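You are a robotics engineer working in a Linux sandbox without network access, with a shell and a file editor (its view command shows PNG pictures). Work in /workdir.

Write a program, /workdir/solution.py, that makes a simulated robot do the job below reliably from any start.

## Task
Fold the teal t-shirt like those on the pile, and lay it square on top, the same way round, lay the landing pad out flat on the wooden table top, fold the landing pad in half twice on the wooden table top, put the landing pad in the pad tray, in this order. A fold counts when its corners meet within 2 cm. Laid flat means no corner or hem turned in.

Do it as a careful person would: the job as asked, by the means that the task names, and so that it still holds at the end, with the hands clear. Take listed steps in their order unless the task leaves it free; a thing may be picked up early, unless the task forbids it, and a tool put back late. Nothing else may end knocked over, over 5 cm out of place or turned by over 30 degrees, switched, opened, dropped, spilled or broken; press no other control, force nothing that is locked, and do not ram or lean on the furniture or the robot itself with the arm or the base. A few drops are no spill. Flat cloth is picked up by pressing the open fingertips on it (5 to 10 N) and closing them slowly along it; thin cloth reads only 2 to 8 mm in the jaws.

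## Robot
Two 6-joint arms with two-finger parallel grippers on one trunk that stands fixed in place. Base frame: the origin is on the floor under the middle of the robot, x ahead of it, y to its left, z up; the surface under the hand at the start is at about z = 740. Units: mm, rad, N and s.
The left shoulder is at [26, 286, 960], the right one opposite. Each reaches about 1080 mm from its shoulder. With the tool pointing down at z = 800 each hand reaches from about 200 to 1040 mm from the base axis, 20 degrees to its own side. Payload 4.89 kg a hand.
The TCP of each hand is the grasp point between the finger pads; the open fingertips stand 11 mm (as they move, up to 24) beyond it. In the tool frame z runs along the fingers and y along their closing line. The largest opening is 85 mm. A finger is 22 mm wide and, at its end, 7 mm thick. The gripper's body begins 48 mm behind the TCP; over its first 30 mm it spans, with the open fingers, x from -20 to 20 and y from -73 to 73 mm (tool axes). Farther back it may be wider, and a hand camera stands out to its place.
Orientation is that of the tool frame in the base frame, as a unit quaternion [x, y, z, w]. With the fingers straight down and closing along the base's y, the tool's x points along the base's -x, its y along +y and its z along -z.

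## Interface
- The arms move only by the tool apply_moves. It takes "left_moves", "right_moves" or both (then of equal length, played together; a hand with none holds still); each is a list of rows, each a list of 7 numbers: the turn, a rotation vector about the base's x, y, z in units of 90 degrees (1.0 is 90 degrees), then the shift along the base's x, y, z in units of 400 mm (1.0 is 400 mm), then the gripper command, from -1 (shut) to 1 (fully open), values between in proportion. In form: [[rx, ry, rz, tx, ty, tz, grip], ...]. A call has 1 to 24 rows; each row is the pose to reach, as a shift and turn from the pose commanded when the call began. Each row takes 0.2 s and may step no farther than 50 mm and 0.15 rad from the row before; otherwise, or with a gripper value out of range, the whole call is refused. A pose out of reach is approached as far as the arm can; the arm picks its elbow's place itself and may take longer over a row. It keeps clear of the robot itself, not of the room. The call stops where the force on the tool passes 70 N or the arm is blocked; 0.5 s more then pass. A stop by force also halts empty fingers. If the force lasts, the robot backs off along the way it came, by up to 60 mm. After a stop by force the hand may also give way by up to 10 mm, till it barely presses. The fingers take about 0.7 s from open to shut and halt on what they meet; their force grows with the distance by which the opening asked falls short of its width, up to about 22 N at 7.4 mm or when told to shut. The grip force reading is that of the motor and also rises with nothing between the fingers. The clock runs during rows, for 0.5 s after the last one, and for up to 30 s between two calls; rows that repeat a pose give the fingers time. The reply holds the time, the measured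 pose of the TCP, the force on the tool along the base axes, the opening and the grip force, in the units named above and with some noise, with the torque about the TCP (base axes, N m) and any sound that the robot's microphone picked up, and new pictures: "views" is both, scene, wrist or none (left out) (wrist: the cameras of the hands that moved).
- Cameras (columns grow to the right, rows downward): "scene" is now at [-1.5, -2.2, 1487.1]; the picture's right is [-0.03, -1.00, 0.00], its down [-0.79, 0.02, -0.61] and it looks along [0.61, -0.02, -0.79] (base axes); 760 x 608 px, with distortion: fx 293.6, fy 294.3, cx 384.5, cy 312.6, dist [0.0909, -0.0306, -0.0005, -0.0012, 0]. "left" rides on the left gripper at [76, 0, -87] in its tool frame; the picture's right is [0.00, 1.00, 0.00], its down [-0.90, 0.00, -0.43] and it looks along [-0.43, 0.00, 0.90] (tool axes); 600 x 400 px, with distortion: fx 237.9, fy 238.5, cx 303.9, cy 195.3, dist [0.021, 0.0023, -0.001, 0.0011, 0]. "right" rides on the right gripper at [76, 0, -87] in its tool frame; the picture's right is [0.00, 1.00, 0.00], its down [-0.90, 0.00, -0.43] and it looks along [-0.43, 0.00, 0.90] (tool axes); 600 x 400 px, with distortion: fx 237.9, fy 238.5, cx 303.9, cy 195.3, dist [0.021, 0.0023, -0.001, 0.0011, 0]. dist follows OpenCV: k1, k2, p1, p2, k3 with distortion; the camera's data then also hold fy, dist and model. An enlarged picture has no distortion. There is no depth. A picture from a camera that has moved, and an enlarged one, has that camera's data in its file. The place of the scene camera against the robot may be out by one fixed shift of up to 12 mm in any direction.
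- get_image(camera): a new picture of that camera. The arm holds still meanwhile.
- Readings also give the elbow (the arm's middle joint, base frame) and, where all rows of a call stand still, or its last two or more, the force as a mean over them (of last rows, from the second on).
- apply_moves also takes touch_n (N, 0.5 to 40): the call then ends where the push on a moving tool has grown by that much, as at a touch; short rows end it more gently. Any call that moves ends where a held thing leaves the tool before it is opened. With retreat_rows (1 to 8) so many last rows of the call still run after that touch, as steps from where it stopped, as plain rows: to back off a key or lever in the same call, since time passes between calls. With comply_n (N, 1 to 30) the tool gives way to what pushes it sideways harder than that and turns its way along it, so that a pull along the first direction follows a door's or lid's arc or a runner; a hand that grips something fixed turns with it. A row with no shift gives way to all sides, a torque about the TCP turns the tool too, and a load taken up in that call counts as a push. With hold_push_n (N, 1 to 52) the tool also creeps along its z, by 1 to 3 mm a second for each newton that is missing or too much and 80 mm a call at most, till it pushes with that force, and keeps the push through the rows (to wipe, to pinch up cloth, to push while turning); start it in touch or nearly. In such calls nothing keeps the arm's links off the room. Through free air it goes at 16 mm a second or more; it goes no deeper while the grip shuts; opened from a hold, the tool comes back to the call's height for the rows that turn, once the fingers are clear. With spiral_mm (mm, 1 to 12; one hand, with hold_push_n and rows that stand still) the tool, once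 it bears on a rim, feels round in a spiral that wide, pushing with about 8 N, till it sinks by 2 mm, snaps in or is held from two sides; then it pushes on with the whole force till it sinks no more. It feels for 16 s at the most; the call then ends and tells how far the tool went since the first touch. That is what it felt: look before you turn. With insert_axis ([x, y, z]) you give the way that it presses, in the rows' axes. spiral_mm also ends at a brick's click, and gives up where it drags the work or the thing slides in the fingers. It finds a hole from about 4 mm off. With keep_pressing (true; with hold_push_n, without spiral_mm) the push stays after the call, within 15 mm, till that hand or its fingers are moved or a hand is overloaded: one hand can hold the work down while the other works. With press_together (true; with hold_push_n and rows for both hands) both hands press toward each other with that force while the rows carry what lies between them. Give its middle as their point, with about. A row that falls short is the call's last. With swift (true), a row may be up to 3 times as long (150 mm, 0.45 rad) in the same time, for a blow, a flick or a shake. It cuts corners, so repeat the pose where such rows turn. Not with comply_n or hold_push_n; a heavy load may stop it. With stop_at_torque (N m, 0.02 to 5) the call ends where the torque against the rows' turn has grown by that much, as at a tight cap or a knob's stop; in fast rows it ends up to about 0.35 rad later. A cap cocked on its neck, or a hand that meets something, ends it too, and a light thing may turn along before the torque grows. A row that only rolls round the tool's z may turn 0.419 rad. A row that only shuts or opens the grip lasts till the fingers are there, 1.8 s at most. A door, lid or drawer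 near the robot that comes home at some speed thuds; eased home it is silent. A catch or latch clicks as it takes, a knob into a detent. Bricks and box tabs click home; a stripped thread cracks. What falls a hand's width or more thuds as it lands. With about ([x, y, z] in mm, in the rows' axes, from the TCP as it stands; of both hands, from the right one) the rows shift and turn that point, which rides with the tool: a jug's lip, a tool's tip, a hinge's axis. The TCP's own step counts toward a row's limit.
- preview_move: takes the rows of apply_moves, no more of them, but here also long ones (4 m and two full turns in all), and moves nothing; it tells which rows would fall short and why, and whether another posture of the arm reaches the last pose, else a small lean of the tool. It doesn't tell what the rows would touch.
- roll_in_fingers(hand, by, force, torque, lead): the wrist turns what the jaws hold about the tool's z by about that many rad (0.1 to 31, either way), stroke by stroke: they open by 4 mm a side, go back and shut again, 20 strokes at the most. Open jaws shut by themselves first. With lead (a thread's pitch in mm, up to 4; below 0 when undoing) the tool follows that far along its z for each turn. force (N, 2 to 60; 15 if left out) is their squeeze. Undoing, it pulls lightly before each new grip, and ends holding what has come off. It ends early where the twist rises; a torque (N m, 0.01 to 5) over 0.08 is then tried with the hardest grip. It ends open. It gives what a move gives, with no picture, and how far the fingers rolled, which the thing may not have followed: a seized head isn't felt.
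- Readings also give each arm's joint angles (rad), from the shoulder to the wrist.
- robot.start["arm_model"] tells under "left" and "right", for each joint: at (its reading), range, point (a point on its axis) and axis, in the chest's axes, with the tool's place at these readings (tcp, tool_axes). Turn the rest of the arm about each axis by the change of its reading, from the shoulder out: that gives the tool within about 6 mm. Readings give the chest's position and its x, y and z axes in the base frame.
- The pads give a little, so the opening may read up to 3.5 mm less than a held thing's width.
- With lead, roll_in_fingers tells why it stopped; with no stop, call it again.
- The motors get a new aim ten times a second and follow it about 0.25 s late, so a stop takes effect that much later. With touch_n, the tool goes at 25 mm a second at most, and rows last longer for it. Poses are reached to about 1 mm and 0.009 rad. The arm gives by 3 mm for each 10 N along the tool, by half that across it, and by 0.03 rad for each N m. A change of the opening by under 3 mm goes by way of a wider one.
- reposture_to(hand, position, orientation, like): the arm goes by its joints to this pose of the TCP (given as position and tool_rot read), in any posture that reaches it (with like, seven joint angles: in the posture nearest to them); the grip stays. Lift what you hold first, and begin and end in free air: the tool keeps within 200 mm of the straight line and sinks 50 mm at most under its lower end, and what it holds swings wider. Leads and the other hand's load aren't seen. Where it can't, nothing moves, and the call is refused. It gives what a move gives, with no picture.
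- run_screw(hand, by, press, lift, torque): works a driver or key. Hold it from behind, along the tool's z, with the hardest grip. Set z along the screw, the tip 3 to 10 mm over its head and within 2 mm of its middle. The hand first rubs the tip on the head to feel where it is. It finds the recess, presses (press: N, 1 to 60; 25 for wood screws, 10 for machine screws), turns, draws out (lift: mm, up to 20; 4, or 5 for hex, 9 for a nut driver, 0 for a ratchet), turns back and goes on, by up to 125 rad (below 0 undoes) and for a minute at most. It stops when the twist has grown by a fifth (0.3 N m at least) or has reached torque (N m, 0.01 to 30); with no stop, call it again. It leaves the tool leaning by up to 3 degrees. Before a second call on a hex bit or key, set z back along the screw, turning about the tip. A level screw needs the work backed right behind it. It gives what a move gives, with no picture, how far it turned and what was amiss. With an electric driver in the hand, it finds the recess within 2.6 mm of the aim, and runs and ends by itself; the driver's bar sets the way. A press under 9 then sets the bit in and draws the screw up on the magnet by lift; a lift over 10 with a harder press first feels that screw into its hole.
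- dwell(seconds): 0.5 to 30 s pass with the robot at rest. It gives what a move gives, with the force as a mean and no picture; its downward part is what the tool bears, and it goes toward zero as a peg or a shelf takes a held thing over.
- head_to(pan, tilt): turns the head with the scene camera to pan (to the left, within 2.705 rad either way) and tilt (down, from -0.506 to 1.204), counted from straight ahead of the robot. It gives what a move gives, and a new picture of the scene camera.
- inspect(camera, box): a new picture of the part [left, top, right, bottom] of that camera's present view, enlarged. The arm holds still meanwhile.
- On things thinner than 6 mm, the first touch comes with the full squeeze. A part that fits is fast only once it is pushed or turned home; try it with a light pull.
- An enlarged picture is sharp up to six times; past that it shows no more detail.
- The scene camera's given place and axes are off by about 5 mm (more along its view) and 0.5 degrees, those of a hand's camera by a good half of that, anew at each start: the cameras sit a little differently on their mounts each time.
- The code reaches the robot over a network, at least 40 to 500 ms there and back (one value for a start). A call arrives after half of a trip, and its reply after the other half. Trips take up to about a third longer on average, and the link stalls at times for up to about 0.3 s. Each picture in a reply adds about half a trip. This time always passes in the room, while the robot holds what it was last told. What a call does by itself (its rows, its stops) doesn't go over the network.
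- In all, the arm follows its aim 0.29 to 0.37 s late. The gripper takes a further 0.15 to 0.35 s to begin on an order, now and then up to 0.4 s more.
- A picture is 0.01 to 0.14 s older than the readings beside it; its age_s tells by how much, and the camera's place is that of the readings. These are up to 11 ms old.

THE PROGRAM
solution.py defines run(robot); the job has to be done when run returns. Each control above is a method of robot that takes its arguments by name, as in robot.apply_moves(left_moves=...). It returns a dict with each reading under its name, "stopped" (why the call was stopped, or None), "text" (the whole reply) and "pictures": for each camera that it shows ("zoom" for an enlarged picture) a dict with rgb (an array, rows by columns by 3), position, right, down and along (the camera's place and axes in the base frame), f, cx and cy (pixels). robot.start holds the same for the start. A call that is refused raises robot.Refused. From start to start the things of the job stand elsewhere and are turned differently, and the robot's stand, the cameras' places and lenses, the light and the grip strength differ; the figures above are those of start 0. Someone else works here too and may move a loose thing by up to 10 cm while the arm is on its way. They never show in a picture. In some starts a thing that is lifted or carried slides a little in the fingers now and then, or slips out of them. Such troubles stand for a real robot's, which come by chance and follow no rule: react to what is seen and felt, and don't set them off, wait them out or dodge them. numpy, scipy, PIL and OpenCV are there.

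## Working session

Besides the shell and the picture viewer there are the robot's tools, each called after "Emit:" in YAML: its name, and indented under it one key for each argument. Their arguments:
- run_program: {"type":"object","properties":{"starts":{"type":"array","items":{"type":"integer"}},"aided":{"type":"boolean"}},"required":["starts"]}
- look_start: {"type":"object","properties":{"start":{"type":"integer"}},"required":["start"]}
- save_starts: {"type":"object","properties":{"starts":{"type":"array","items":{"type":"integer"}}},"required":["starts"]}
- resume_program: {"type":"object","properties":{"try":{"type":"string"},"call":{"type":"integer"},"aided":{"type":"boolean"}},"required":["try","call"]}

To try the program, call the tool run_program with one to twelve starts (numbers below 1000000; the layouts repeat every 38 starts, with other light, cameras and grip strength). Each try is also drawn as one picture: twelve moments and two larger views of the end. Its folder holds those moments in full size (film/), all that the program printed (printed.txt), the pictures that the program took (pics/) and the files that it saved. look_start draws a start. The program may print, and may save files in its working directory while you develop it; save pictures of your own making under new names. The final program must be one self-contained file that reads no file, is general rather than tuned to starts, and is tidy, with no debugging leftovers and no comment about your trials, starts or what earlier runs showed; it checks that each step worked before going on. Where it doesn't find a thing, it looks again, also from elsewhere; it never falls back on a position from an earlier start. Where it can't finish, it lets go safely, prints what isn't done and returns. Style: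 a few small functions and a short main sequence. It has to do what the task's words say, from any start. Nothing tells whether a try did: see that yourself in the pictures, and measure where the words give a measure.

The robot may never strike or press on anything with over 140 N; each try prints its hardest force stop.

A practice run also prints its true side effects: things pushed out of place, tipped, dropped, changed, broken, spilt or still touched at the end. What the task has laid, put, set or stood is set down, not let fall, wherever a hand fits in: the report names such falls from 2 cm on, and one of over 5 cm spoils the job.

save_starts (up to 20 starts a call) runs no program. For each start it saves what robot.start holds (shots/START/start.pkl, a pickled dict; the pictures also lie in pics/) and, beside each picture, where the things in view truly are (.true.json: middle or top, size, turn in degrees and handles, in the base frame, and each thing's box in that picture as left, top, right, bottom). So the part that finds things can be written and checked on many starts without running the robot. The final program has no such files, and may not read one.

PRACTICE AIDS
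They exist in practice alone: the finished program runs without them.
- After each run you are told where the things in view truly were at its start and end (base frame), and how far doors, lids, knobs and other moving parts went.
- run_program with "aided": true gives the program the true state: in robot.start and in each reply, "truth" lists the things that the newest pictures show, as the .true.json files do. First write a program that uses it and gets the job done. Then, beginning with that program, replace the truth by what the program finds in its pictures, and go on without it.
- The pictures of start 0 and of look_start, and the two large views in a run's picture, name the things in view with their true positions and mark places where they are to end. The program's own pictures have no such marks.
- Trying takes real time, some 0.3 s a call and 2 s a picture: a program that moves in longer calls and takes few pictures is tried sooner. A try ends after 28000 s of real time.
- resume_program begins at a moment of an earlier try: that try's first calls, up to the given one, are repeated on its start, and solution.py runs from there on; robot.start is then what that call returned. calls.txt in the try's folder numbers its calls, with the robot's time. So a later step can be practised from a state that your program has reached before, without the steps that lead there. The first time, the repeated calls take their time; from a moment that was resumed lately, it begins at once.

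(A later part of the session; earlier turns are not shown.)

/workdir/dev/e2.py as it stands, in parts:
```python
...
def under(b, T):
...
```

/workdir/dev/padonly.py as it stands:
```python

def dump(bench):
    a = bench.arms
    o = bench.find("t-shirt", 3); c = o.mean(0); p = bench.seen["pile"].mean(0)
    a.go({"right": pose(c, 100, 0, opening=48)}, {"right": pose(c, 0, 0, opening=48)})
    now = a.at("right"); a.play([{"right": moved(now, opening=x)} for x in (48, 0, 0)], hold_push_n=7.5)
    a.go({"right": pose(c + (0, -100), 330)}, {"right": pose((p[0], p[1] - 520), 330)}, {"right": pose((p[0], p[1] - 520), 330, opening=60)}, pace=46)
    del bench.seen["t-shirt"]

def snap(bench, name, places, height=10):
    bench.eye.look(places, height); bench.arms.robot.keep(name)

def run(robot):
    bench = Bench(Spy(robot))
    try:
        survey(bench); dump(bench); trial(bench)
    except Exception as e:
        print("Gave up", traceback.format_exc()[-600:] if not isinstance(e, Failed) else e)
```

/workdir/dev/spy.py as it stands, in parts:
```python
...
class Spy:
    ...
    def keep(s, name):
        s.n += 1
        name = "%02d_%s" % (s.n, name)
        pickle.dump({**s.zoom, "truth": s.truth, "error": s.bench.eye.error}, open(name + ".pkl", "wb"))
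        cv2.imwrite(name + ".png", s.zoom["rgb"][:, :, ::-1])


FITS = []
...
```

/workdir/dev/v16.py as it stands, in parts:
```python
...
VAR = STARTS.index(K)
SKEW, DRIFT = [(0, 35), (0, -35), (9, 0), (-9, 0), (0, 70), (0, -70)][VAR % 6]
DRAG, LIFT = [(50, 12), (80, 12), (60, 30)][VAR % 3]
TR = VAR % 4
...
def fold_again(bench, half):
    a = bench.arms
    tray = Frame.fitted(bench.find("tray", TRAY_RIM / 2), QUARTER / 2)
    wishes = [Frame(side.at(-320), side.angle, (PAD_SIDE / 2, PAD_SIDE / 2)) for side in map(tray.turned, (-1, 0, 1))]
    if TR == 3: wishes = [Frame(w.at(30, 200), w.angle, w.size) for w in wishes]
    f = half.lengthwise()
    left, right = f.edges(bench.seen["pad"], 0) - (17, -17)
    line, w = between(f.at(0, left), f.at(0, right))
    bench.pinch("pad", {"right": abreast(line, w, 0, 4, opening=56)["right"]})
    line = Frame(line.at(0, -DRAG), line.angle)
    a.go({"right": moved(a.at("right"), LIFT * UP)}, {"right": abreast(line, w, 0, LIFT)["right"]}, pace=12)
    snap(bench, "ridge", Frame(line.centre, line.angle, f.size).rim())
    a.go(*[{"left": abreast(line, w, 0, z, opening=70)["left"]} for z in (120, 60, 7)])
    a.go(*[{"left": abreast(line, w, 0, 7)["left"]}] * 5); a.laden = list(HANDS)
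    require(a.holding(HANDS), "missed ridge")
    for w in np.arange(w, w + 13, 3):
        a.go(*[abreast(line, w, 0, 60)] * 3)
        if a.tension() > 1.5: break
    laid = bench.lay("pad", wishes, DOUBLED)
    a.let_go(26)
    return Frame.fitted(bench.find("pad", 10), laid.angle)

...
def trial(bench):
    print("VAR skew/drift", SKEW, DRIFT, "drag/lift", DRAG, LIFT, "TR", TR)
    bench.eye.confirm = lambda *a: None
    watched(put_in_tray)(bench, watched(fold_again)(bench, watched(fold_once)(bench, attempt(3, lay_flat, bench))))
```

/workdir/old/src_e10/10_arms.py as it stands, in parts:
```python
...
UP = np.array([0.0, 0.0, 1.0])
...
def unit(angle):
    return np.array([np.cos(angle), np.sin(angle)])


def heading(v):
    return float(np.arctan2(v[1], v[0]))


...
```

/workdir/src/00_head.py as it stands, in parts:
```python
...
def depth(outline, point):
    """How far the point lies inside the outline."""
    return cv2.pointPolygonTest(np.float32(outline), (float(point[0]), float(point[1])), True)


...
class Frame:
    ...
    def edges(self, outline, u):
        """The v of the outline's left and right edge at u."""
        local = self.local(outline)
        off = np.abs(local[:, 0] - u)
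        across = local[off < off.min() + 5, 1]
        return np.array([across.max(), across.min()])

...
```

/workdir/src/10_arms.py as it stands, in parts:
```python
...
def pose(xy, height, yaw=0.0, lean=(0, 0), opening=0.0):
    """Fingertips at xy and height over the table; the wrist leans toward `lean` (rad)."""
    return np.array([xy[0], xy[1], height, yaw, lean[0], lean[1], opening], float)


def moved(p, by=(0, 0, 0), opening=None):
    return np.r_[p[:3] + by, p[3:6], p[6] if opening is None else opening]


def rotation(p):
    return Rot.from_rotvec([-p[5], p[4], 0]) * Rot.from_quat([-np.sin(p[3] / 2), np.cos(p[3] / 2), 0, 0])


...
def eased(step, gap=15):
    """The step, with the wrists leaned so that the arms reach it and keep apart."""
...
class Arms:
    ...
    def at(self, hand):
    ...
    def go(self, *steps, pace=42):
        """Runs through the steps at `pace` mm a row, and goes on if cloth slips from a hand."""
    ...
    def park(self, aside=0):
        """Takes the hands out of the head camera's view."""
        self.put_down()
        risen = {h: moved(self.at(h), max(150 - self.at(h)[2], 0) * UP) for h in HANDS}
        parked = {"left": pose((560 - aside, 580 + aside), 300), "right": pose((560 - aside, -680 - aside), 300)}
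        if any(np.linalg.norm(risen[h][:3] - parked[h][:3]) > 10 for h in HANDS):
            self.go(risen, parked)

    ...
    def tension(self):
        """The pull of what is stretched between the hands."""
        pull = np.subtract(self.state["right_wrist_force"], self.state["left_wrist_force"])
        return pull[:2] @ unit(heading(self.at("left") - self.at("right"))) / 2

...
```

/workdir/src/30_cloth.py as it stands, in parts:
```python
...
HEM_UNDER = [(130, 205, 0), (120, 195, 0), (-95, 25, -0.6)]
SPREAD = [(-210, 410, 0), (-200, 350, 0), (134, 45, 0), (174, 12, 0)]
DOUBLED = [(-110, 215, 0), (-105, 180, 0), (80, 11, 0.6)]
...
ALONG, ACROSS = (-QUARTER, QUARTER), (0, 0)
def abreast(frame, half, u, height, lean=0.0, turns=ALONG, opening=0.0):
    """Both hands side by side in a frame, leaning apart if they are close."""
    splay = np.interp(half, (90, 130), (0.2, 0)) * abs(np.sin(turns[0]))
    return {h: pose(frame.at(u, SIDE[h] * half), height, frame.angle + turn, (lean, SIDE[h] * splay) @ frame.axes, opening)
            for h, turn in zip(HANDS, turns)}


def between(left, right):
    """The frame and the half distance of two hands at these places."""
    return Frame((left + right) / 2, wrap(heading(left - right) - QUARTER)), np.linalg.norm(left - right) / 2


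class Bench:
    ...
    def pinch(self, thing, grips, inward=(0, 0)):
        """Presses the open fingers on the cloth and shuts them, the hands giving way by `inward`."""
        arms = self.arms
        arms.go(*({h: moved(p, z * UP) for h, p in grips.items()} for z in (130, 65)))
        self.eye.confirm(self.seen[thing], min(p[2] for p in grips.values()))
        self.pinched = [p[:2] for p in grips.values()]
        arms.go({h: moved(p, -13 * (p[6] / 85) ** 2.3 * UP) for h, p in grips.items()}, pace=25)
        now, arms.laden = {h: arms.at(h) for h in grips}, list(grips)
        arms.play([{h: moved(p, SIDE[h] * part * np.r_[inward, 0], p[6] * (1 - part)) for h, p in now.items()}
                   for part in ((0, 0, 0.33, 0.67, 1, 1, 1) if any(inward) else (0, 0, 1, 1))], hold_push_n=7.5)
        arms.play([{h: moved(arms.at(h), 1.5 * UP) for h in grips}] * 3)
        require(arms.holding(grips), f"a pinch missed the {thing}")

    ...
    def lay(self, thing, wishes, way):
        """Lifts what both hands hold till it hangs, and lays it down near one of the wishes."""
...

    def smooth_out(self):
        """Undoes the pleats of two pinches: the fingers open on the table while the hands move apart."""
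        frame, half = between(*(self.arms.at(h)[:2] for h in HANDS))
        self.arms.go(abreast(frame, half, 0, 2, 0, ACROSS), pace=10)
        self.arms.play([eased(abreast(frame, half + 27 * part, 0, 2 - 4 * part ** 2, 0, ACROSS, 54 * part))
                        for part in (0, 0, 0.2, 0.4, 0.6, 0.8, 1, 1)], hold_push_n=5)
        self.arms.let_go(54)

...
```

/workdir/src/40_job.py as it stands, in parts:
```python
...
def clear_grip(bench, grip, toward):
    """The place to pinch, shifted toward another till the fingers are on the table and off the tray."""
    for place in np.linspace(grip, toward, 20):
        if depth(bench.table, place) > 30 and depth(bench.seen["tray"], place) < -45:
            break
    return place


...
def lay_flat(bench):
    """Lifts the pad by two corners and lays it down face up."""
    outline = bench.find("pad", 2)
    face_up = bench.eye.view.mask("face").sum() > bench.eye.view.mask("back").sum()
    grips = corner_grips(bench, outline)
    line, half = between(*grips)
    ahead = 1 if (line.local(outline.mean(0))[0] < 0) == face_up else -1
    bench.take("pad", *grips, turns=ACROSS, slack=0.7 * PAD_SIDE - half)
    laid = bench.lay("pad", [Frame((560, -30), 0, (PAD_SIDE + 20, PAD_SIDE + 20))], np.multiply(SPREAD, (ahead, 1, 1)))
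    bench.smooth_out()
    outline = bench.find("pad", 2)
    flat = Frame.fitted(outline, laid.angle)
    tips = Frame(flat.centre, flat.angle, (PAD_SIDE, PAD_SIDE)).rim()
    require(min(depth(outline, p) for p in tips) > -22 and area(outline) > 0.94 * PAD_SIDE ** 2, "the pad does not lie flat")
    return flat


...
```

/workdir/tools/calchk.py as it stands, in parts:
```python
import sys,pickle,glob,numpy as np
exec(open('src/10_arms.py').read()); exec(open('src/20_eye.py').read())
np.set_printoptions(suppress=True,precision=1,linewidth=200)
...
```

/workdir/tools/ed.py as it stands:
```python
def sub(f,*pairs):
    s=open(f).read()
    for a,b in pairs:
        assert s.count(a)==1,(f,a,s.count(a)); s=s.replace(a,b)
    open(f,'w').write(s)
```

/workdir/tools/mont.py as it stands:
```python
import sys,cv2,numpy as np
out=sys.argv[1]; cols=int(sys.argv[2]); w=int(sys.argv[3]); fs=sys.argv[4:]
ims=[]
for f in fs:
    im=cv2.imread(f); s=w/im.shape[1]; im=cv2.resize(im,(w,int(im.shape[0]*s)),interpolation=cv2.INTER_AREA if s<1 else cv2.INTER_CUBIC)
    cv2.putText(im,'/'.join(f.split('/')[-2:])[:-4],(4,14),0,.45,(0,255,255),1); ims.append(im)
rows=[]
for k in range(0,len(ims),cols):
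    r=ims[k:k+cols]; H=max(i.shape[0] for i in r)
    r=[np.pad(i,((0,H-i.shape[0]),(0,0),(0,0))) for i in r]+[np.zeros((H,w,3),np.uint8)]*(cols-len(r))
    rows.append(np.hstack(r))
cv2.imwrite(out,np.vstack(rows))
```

View /workdir/my/m.png

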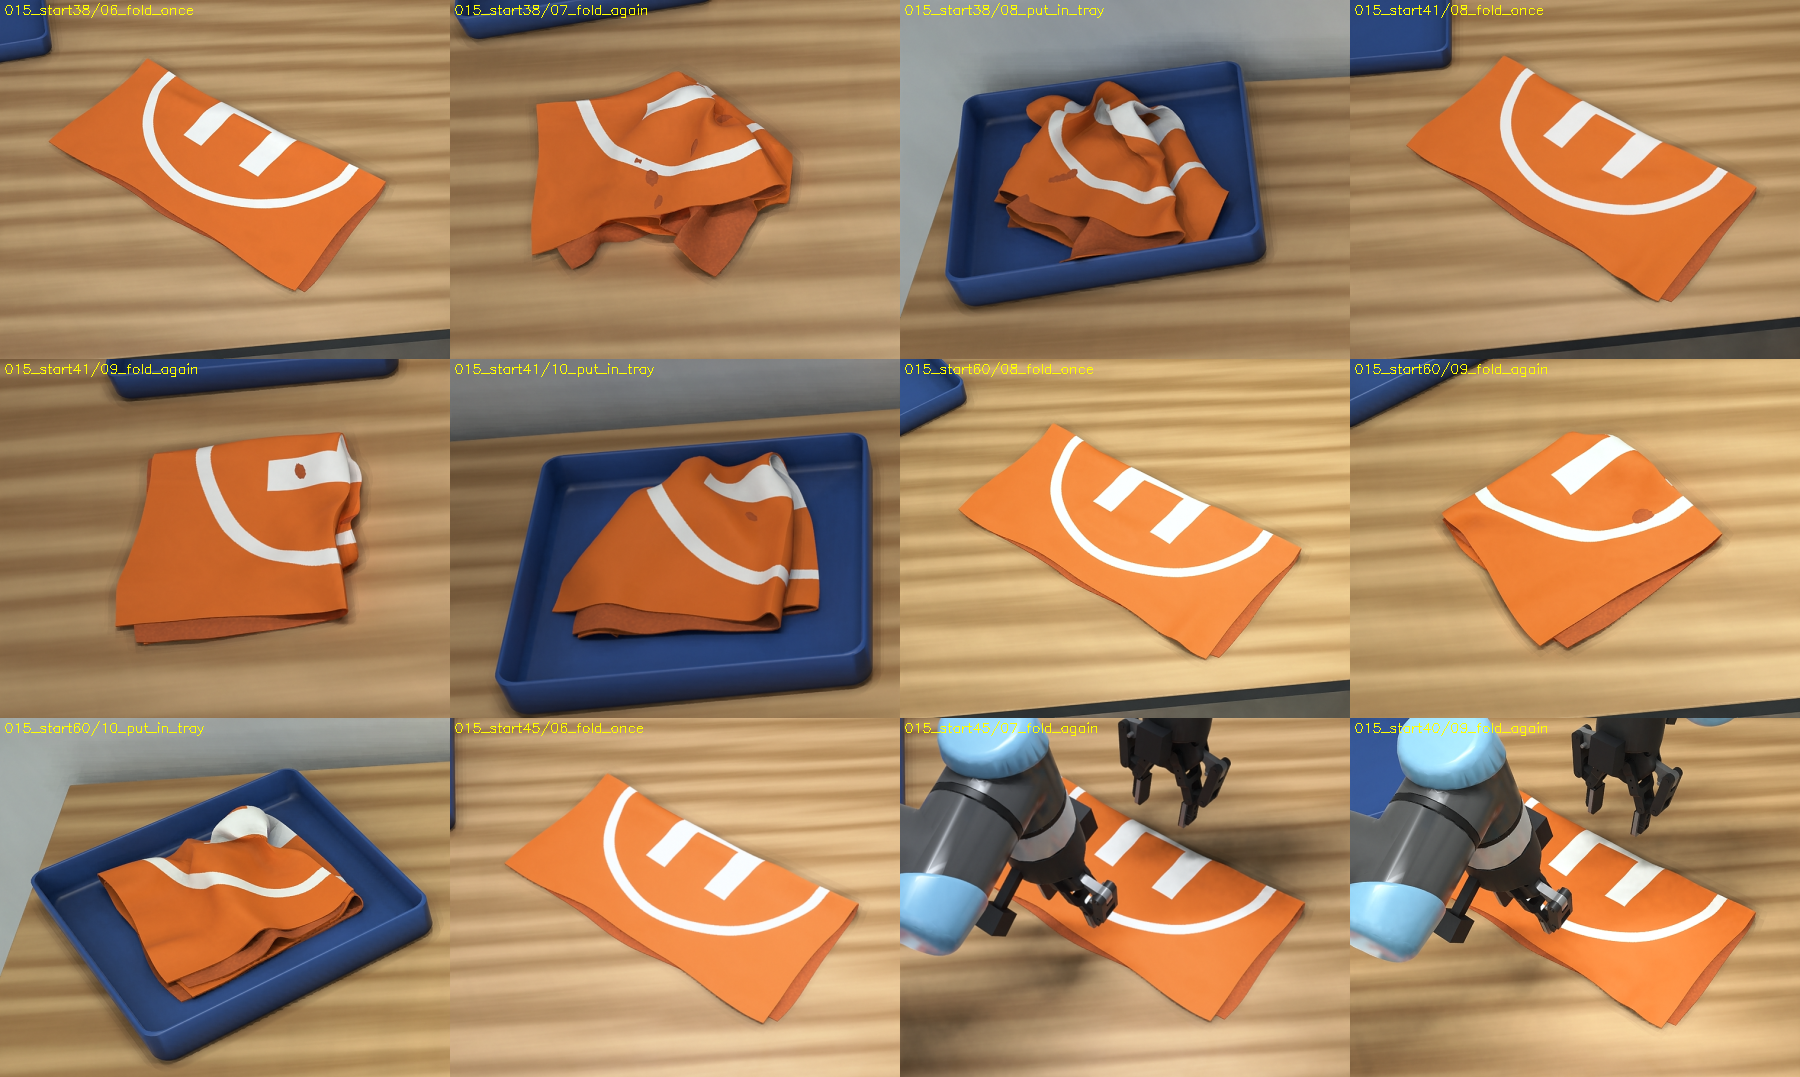

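```bash
cd /workdir && sed -i 's/^    im=cv2.imread(f);/    if "*" in f: continue\n    im=cv2.imread(f);/' tools/mont.py; for k in 78 79 83 98; do grep -v TRUE runs/016_start$k/log.txt | tail -4| cut -c1-140; done; grep -A22 "^VAR" runs/016_start84/log.txt | grep -v "TRUE teal" | cut -c1-130; grep -B2 -A2 "call 52" runs/016_start84/log.txt | cut -c1-130; ls runs/016_start79/film | tr '\n' ' '; python3 tools/mont.py my/m.png 5 370 $(ls runs/016_start79/film/* | tail -3) runs/016*/*ridge.png runs/016_start{76,84}/*lay_flat.png
```

```text
       #26 t=48 w=166 l [562,580,1065] F[0,0,0] o0.0 g24 r [453,-976,1089] F[-1,-1,-2] o3.5 g10
   ! call 27 stopped in row 3 (right hand): the force on the tool passed its limit at 78 N (the readings are from after the stop); the comma
       #27 t=50 w=184 l [562,580,1064] F[0,-1,0] o0.0 g25 r [452,-1042,1090] F[1,6,2] o4.2 g2
Gave up an arm was held up
       #26 t=43 w=164 l [561,581,1063] F[1,0,-1] o0.0 g28 r [546,-980,1090] F[0,-1,0] o4.1 g11
   ! call 27 stopped in row 3 (right hand): the force on the tool passed its limit at 86 N (the readings are from after the stop); the comma
       #27 t=44 w=178 l [561,582,1063] F[0,0,0] o0.0 g27 r [549,-1036,1096] F[1,1,2] o20.2 g2
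Gave up an arm was held up
       #26 t=40 w=156 l [557,580,1064] F[0,0,-1] o0.2 g20 r [496,-1026,1095] F[0,-1,-1] o4.3 g6
   ! call 27 stopped in row 3 (right hand): the force on the tool passed its limit at 95 N (the readings are from after the stop); the comma
       #27 t=41 w=168 l [558,580,1063] F[-1,0,0] o0.2 g20 r [488,-1088,1098] F[0,0,1] o8.8 g2
Gave up an arm was held up
   hold #25 t=30 w=99 l [559,580,1063] F[0,0,1] o0.2 g29 r [656,-250,766] F[1,0,9] o7.0 g18
       #26 t=35 w=148 l [559,580,1063] F[0,1,0] o0.2 g29 r [590,-1075,1090] F[0,-1,0] o6.5 g18
       #27 t=41 w=180 l [560,581,1062] F[0,0,0] o0.2 g29 r [592,-1152,1082] F[-4,46,-20] o52.9 g0
Gave up an arm was held up
VAR skew/drift 0 35 drag/lift 50 12 TR 2
BEGIN lay_flat #27
       #28 t=44 w=169 l [561,580,1063] F[-1,0,0] o0.0 g20 r [556,-685,1069] F[-1,0,-1] o0.0 g20
       #31 t=50 w=177 l [534,270,831] F[0,0,-1] o48.2 g0 r [559,22,832] F[0,0,-1] o48.4 g0
       #32 t=51 w=178 l [534,270,763] F[-1,-1,3] o48.2 g0 r [558,24,763] F[0,0,1] o48.4 g0
   hold #33 t=55 w=186 l [536,250,766] F[-1,0,7] o3.2 g5 r [557,44,766] F[0,0,11] o3.3 g5
    TRUE land [[[210,338,695],[213,-43,731],[577,30,741],[553,322,741]],None,760,0.9]
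       #34 t=56 w=189 l [536,249,766] F[2,0,4] o3.2 g4 r [557,44,766] F[0,-1,9] o3.3 g5
       #35 t=58 w=193 l [536,251,823] F[0,0,0] o3.2 g4 r [555,43,820] F[0,0,0] o2.7 g3
    TRUE land [[[216,338,705],[221,-43,741],[575,36,782],[563,286,741]],None,817,0.87]
       #36 t=60 w=197 l [536,254,824] F[0,-4,0] o3.2 g4 r [556,38,824] F[0,4,0] o3.2 g3
    TRUE land [[[217,337,705],[223,-43,741],[576,32,785],[563,286,741]],None,818,0.87]
       #37 t=64 w=207 l [350,78,1174] F[-1,-4,0] o3.2 g5 r [350,-139,1174] F[1,4,-1] o3.2 g4
    TRUE land [[[328,102,811],[293,-181,833],[369,-152,1137],[369,69,1073]],None,1167,0.2]
       #38 t=70 w=220 l [694,79,809] F[0,-3,0] o3.2 g5 r [694,-139,810] F[1,4,-1] o3.2 g3
    TRUE land [[[368,117,741],[352,-178,741],[713,-149,772],[673,88,741]],None,803,0.79]
       #39 t=72 w=224 l [733,78,776] F[-1,-3,1] o3.2 g4 r [735,-138,776] F[1,4,1] o3.2 g4
    TRUE land [[[382,149,741],[380,-182,741],[754,-152,741],[692,93,741]],None,770,0.82]
       #40 t=73 w=227 l [734,77,768] F[1,-3,2] o3.2 g4 r [735,-139,766] F[-1,3,2] o3.2 g4
    TRUE land [[[387,148,741],[380,-180,741],[753,-156,741],[692,92,741]],None,767,0.82]
   hold #41 t=75 w=232 l [733,106,763] F[0,-4,5] o54.6 g3 r [735,-165,762] F[0,2,3] o54.7 g1
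    TRUE land [[[387,148,741],[380,-180,741],[754,-189,742],[689,93,741]],None,767,0.85]
       #42 t=76 w=235 l [733,106,763] F[1,-4,4] o54.6 g2 r [735,-165,762] F[0,2,2] o54.7 g2
   hold #51 t=94 w=254 l [409,108,767] F[0,1,7] o7.0 g6 r [397,-120,766] F[0,-1,14] o3.4 g3
    TRUE land [[[387,106,740],[384,-138,741],[753,-188,741],[689,94,741]],None,762,0.79]
   ! call 52 stopped in row 1 (right hand): the force on the tool passed its limit at 70 N (the readings are from after the stop);
       #52 t=94 w=256 l [409,107,767] F[1,-1,4] o5.2 g3 r [397,-120,766] F[0,0,1] o3.4 g4
       #53 t=96 w=261 l [408,108,824] F[-1,0,0] o2.4 g24 r [395,-121,823] F[0,1,0] o3.4 g4
00_0s.png 01_1s.png 02_1s.png 03_7s.png 04_17s.png 05_23s.png 06_23s.png 07_31s.png 08_37s.png 09_43s.png 10_43s.png 11_45s.png 
```

View /workdir/my/m.png

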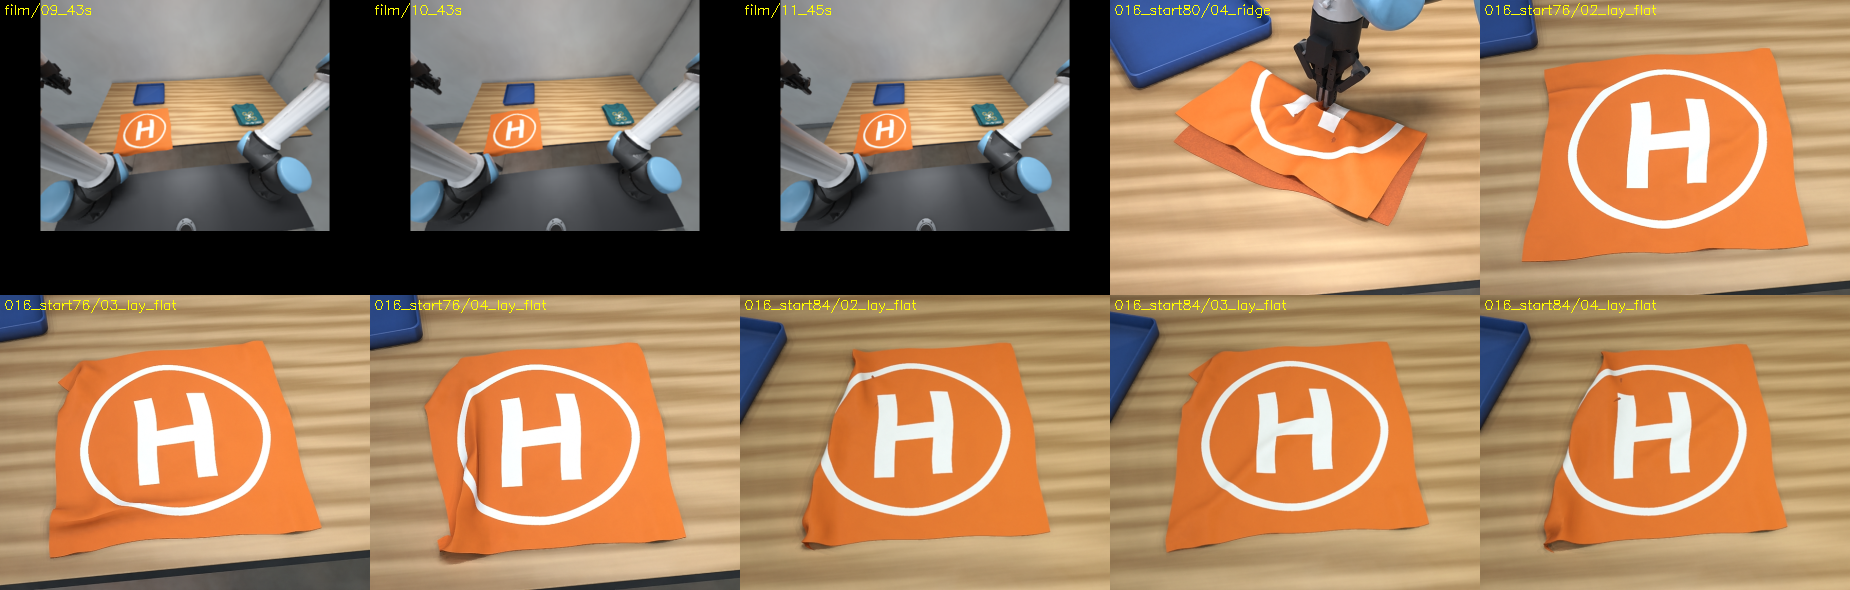

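```bash
cd /workdir
cat dev/e8.py; grep -n "def corner" -A14 dev/e9.py | head -40; python3 tools/mont.py my/m.png 6 300 $(ls runs/010_*/*.png | grep -v film | head -24)
```

```text
def pinch2(a, at, push, slow=0):
    a.go({h: moved(p, (0, 0, 40)) for h, p in at.items()})
    a.go({h: moved(p, (0, 0, -short(p[6]))) for h, p in at.items()}, pace=25)
    now = {h: a.at(h) for h in at}
    a.play([now, now] + [{h: moved(p, opening=p[6] * f) for h, p in now.items()} for f in np.r_[np.linspace(1, 0, slow + 2)[1:], 0]], hold_push_n=push)


def run(robot):
    s = Spy(robot); a = Arms(s); var = s.k // 38 - 6
    C3 = lambda: np.array(s.truth["landing pad"]["own_corners"])
    C = lambda: C3()[:, :2]
    c = C(); m = c.mean(0); th = heading(c[3] - c[2]) - np.pi / 2
    kind = var % 3
    def two(c, th, u, z, t=0, o=0, w=0, turn=0):
        U, V = unit(th), unit(th + np.pi / 2)
        v = (158, 174, 174)[kind] + w
        yaw = (0, np.pi / 2, np.pi / 4 + turn)[kind]
        return {h: pose(c + u * U + SIDE[h] * v * V, z, th + SIDE[h] * yaw * (1, -1, 1)[kind], t * U * (h == "right"), o) for h in HANDS}
    u0 = (174, 158, 174)[kind]
    m = (c[2] + c[3]) / 2 - 190 * unit(th)
    if kind == 2:
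        pinch(a, {"right": pose(m + 120 * unit(th) - 120 * unit(th + np.pi / 2), 2, th, opening=48)})
        p = a.at("right"); a.go({"right": moved(p, (10, 0, 15))}, {"right": moved(p, (45, 0, 10))}, pace=15); letgo(a, ["right"], 48)
        c = C(); print("moved")
        P = {h: pose(c[i] - 21 * unit(th + SIDE[h] * np.pi / 4), 0, th + SIDE[h] * np.pi / 4, opening=78) for h, i in zip(HANDS, (3, 2))}
        pinch(a, P, 6)
    else:
        pinch(a, two(m, th, u0, 2, o=48))
    c1 = A(600, 130)
    a.go(two(m, th, u0 + 20, 60), two(c1, 0, u0 - 8, 55), pace=20)
    c = C(); th = heading(c[0] - c[1]) - np.pi / 2; c1 = (c[0] + c[1]) / 2 + 190 * unit(th)
    t = -.6 * (var // 3 % 2); q = -np.pi / 2 * (var >= 6)
    a.go(two(c1, th, 100, 120), two(c1, th, 0, 130, t / 2, turn=q / 2), two(c1, th, -100, 80, t, turn=q), two(c1, th, -u0 + 10, 14, t, turn=q), pace=20)
    s.zoom("held", c1 - (100, 0), 200)
    letgo(a, HANDS, 30); park(a); s.zoom("fold1", c1 - (100, 0), 200)
    c = C(); print("FOLD", kind, t, q, c[3] - c[0], c[2] - c[1])
    for r in range(4):
        k = (var + 2 * r + (var >= 8) * (r > 1)) % 8
        c = C(); P = {}
        for h, ij in zip(HANDS, ((0, 3), (1, 2))):
            q = c[list(ij)]; side = SIDE[h] * unit(th + np.pi / 2); out = -unit(th); dg = (side + out) / 2 ** .5
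            if k < 4:
                d, o = ((12, 64), (20, 80), (20, 80), (28, 85))[k]
                P[h] = pose(q.mean(0) - d * dg, 0, wrap(heading(dg), np.pi), opening=o)
            else:
                lean = (.05, .09, .14, .08)[k - 4]; D = dg if k == 7 else out
                e = q.mean(0) + D * ((q - q.mean(0)) @ D).max() - (0 if k == 7 else 28) * side
                P[h] = pose(e - 22 * D, 4, wrap(heading(D) + np.pi / 2 + SIDE[h] * .8, np.pi) - SIDE[h] * .8, lean * D, 56)
        pinch2(a, P, 6, 4 * (k == 2))
        low = {h: a.at(h) for h in HANDS}
        for _ in range(2): a.go({h: moved(p, (5, -3 * SIDE[h], 40)) for h, p in low.items()}, pace=20)
        s.zoom("p%d" % k, c.mean(0), 200); z = C3()[:, 2] - 740
        print("RES", k, r, "L", z[[0, 3]], a.opening("left"), c[3] - c[0], "R", z[[1, 2]], a.opening("right"), c[2] - c[1])
        a.go({h: moved(p, (0, 0, 5)) for h, p in low.items()})
        letgo(a, HANDS, 40)
    park(a); s.zoom("end", c1, 200)
```

View /workdir/my/m.png

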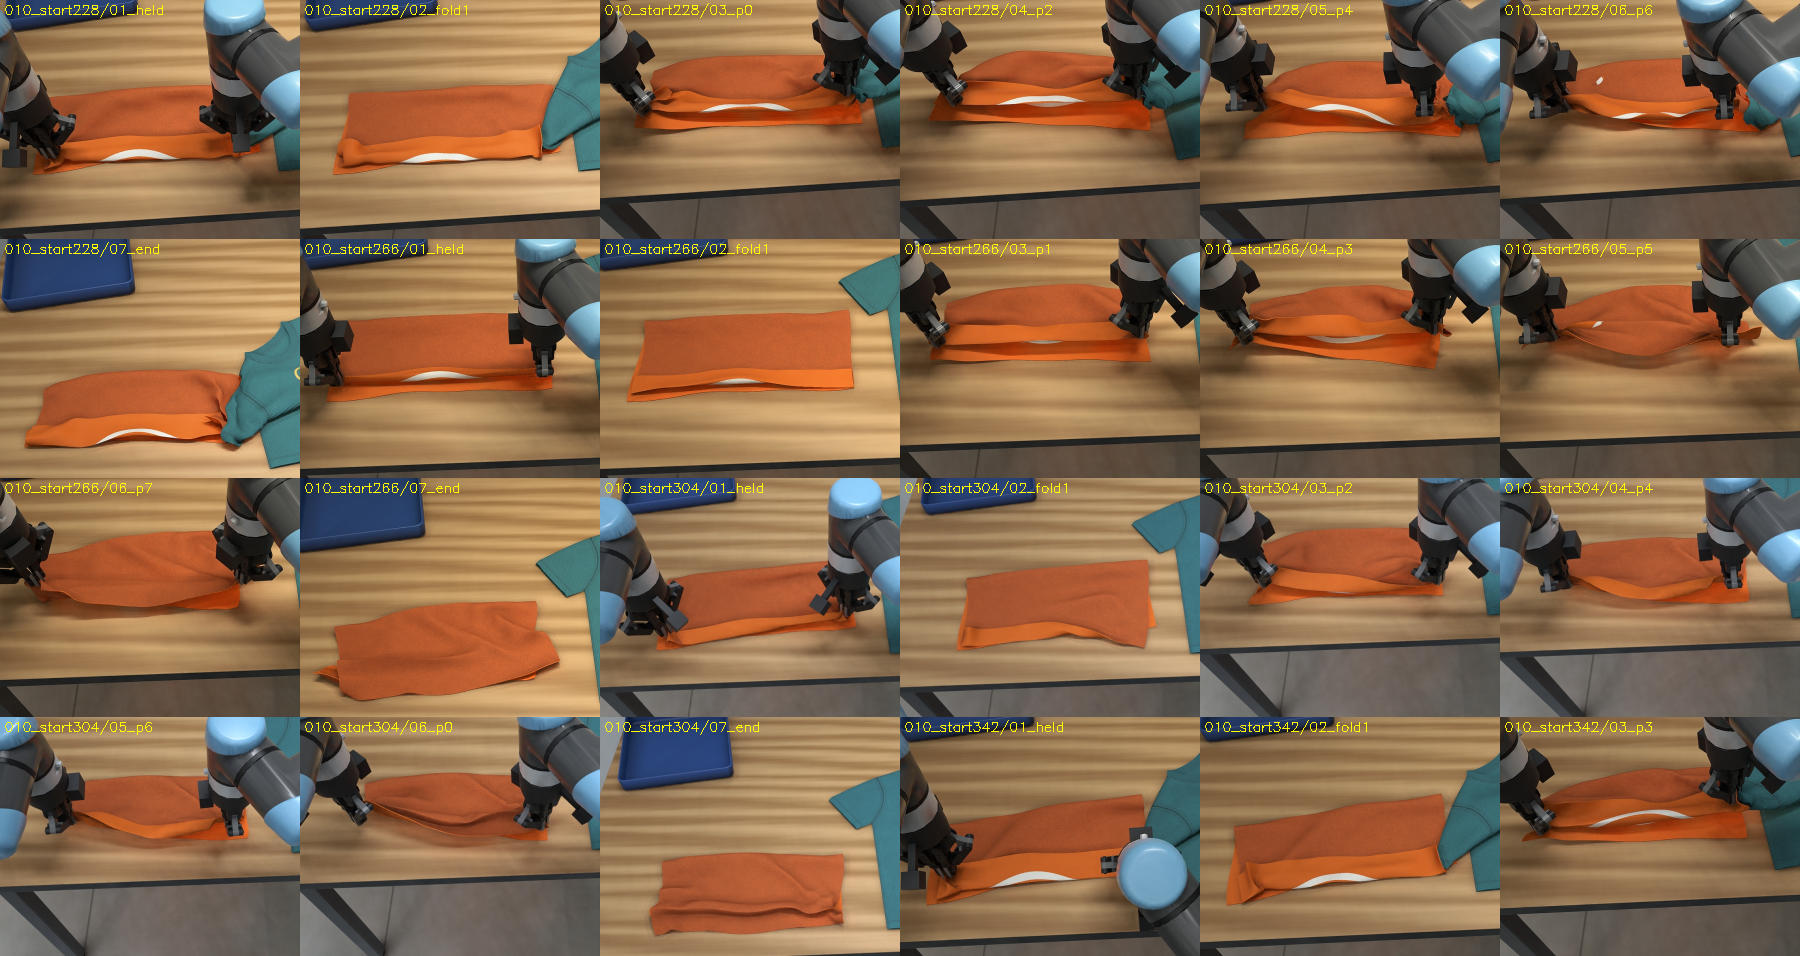

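```bash
cd /workdir && python3 - <<'EOF'
exec(open('tools/ed.py').read())
sub('src/10_arms.py',('580 + aside), 300), "right": pose((560 - aside, -680 - aside), 300)','580 + aside), 300), "right": pose((560 - aside, -680 - aside / 2), 300)'))
sub('src/30_cloth.py',("SPREAD = [(-210, 410, 0), (-200, 350, 0), (134, 45, 0), (174, 12, 0)]","SPREAD = [(-220, 460, 0), (-215, 350, 0), (119, 45, 0), (159, 12, 0)]"),
("moved(p, -13 * (p[6] / 85) ** 2.3 * UP)","moved(p, rotation(p).apply(13 * (p[6] / 85) ** 2.3 * UP))"),
('''        self.arms.play([eased(abreast(frame, half + 27 * part, 0, 2 - 4 * part ** 2, 0, ACROSS, 54 * part))
                        for part in (0, 0, 0.2, 0.4, 0.6, 0.8, 1, 1)], hold_push_n=5)''',
'''        self.arms.play([eased(abreast(frame, half + 27 * part, ahead * u, 2 - 4 * part ** 2, 0, ACROSS, 54 * part))
                        for part, u in zip((0, 0, 0.2, 0.4, 0.6, 0.8, 1, 1, 1, 1), (0,) * 7 + (7, 14, 21))], hold_push_n=5)'''),
("def smooth_out(self):","def smooth_out(self, ahead):"))
sub('src/40_job.py',("bench.smooth_out()","bench.smooth_out(ahead)"),
('''    for place in np.linspace(grip, toward, 20):
        if depth(bench.table, place) > 30 and depth(bench.seen["tray"], place) < -45:''',
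'''    jaws = np.outer((-26, 0, 26), unit(heading(toward - grip)))
    for place in np.linspace(grip, toward, 20):
        if all(depth(bench.table, p) > 12 and depth(bench.seen["tray"], p) < -18 for p in place + jaws):'''))
sub('dev/padonly.py',('{"right": pose((p[0], p[1] - 520), 330)}, {"right": pose((p[0], p[1] - 520), 330, opening=60)}','{"right": pose(p + (0, -200), 330)}, {"right": pose(p + (0, -200), 300, opening=60)}'))
s=open('dev/v16.py').read()
a=s.index("    left, right = f.edges(bench.seen"); b=s.index('    laid = bench.lay("pad", wishes')
s=s[:a]+'''    left, right = f.edges(bench.seen["pad"], 0) - (INSET + 11 * np.cos(LEAN), -17)
    line, w = between(f.at(0, left), f.at(0, right))
    g = abreast(line, w, 0, 4, opening=56); g["left"][2] = 2 + 11 * np.sin(LEAN); g["left"][4:6] = LEAN * line.axes[1]
    def hand(name): bench.eye.robot.inspect(camera="left", box=[150, 120, 450, 380]); a.robot.keep(name)
    pl = a.play
    def play(rows, **k):
        if k: hand("touch")
        pl(rows, **k)
    a.play = play
    bench.pinch("pad", g); a.play = pl
    for w in np.arange(w, w + 13, 3):
        a.go(*[abreast(line, w, 0, 60)] * 3)
        if a.tension() > 1.5: break
    hand("ridge")
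'''+s[b:]
s=s.replace("DRAG, LIFT = [(50, 12), (80, 12), (60, 30)][VAR % 3]","LEAN, INSET = (.3, .5, .7)[VAR // 4], (4, 7)[(VAR + VAR // 4) % 2]").replace('"drag/lift", DRAG, LIFT','"lean/inset", LEAN, INSET')
s=s.replace("(9, 0), (-9, 0)","(6, 0), (3, 0)")
s+='''
_lf = lay_flat
def lay_flat(bench):
    try: return _lf(bench)
    except Failed as e:
        if "flat" in str(e) and bench.arms.robot.truth["landing pad"]["lies_open"] > .975: return FITS[-1]
        raise
'''
open('dev/v17.py','w').write(s)
EOF
tools/build.sh dev/spy.py dev/once.py dev/padonly.py dev/v17.py
```

```text
912 solution.py
```

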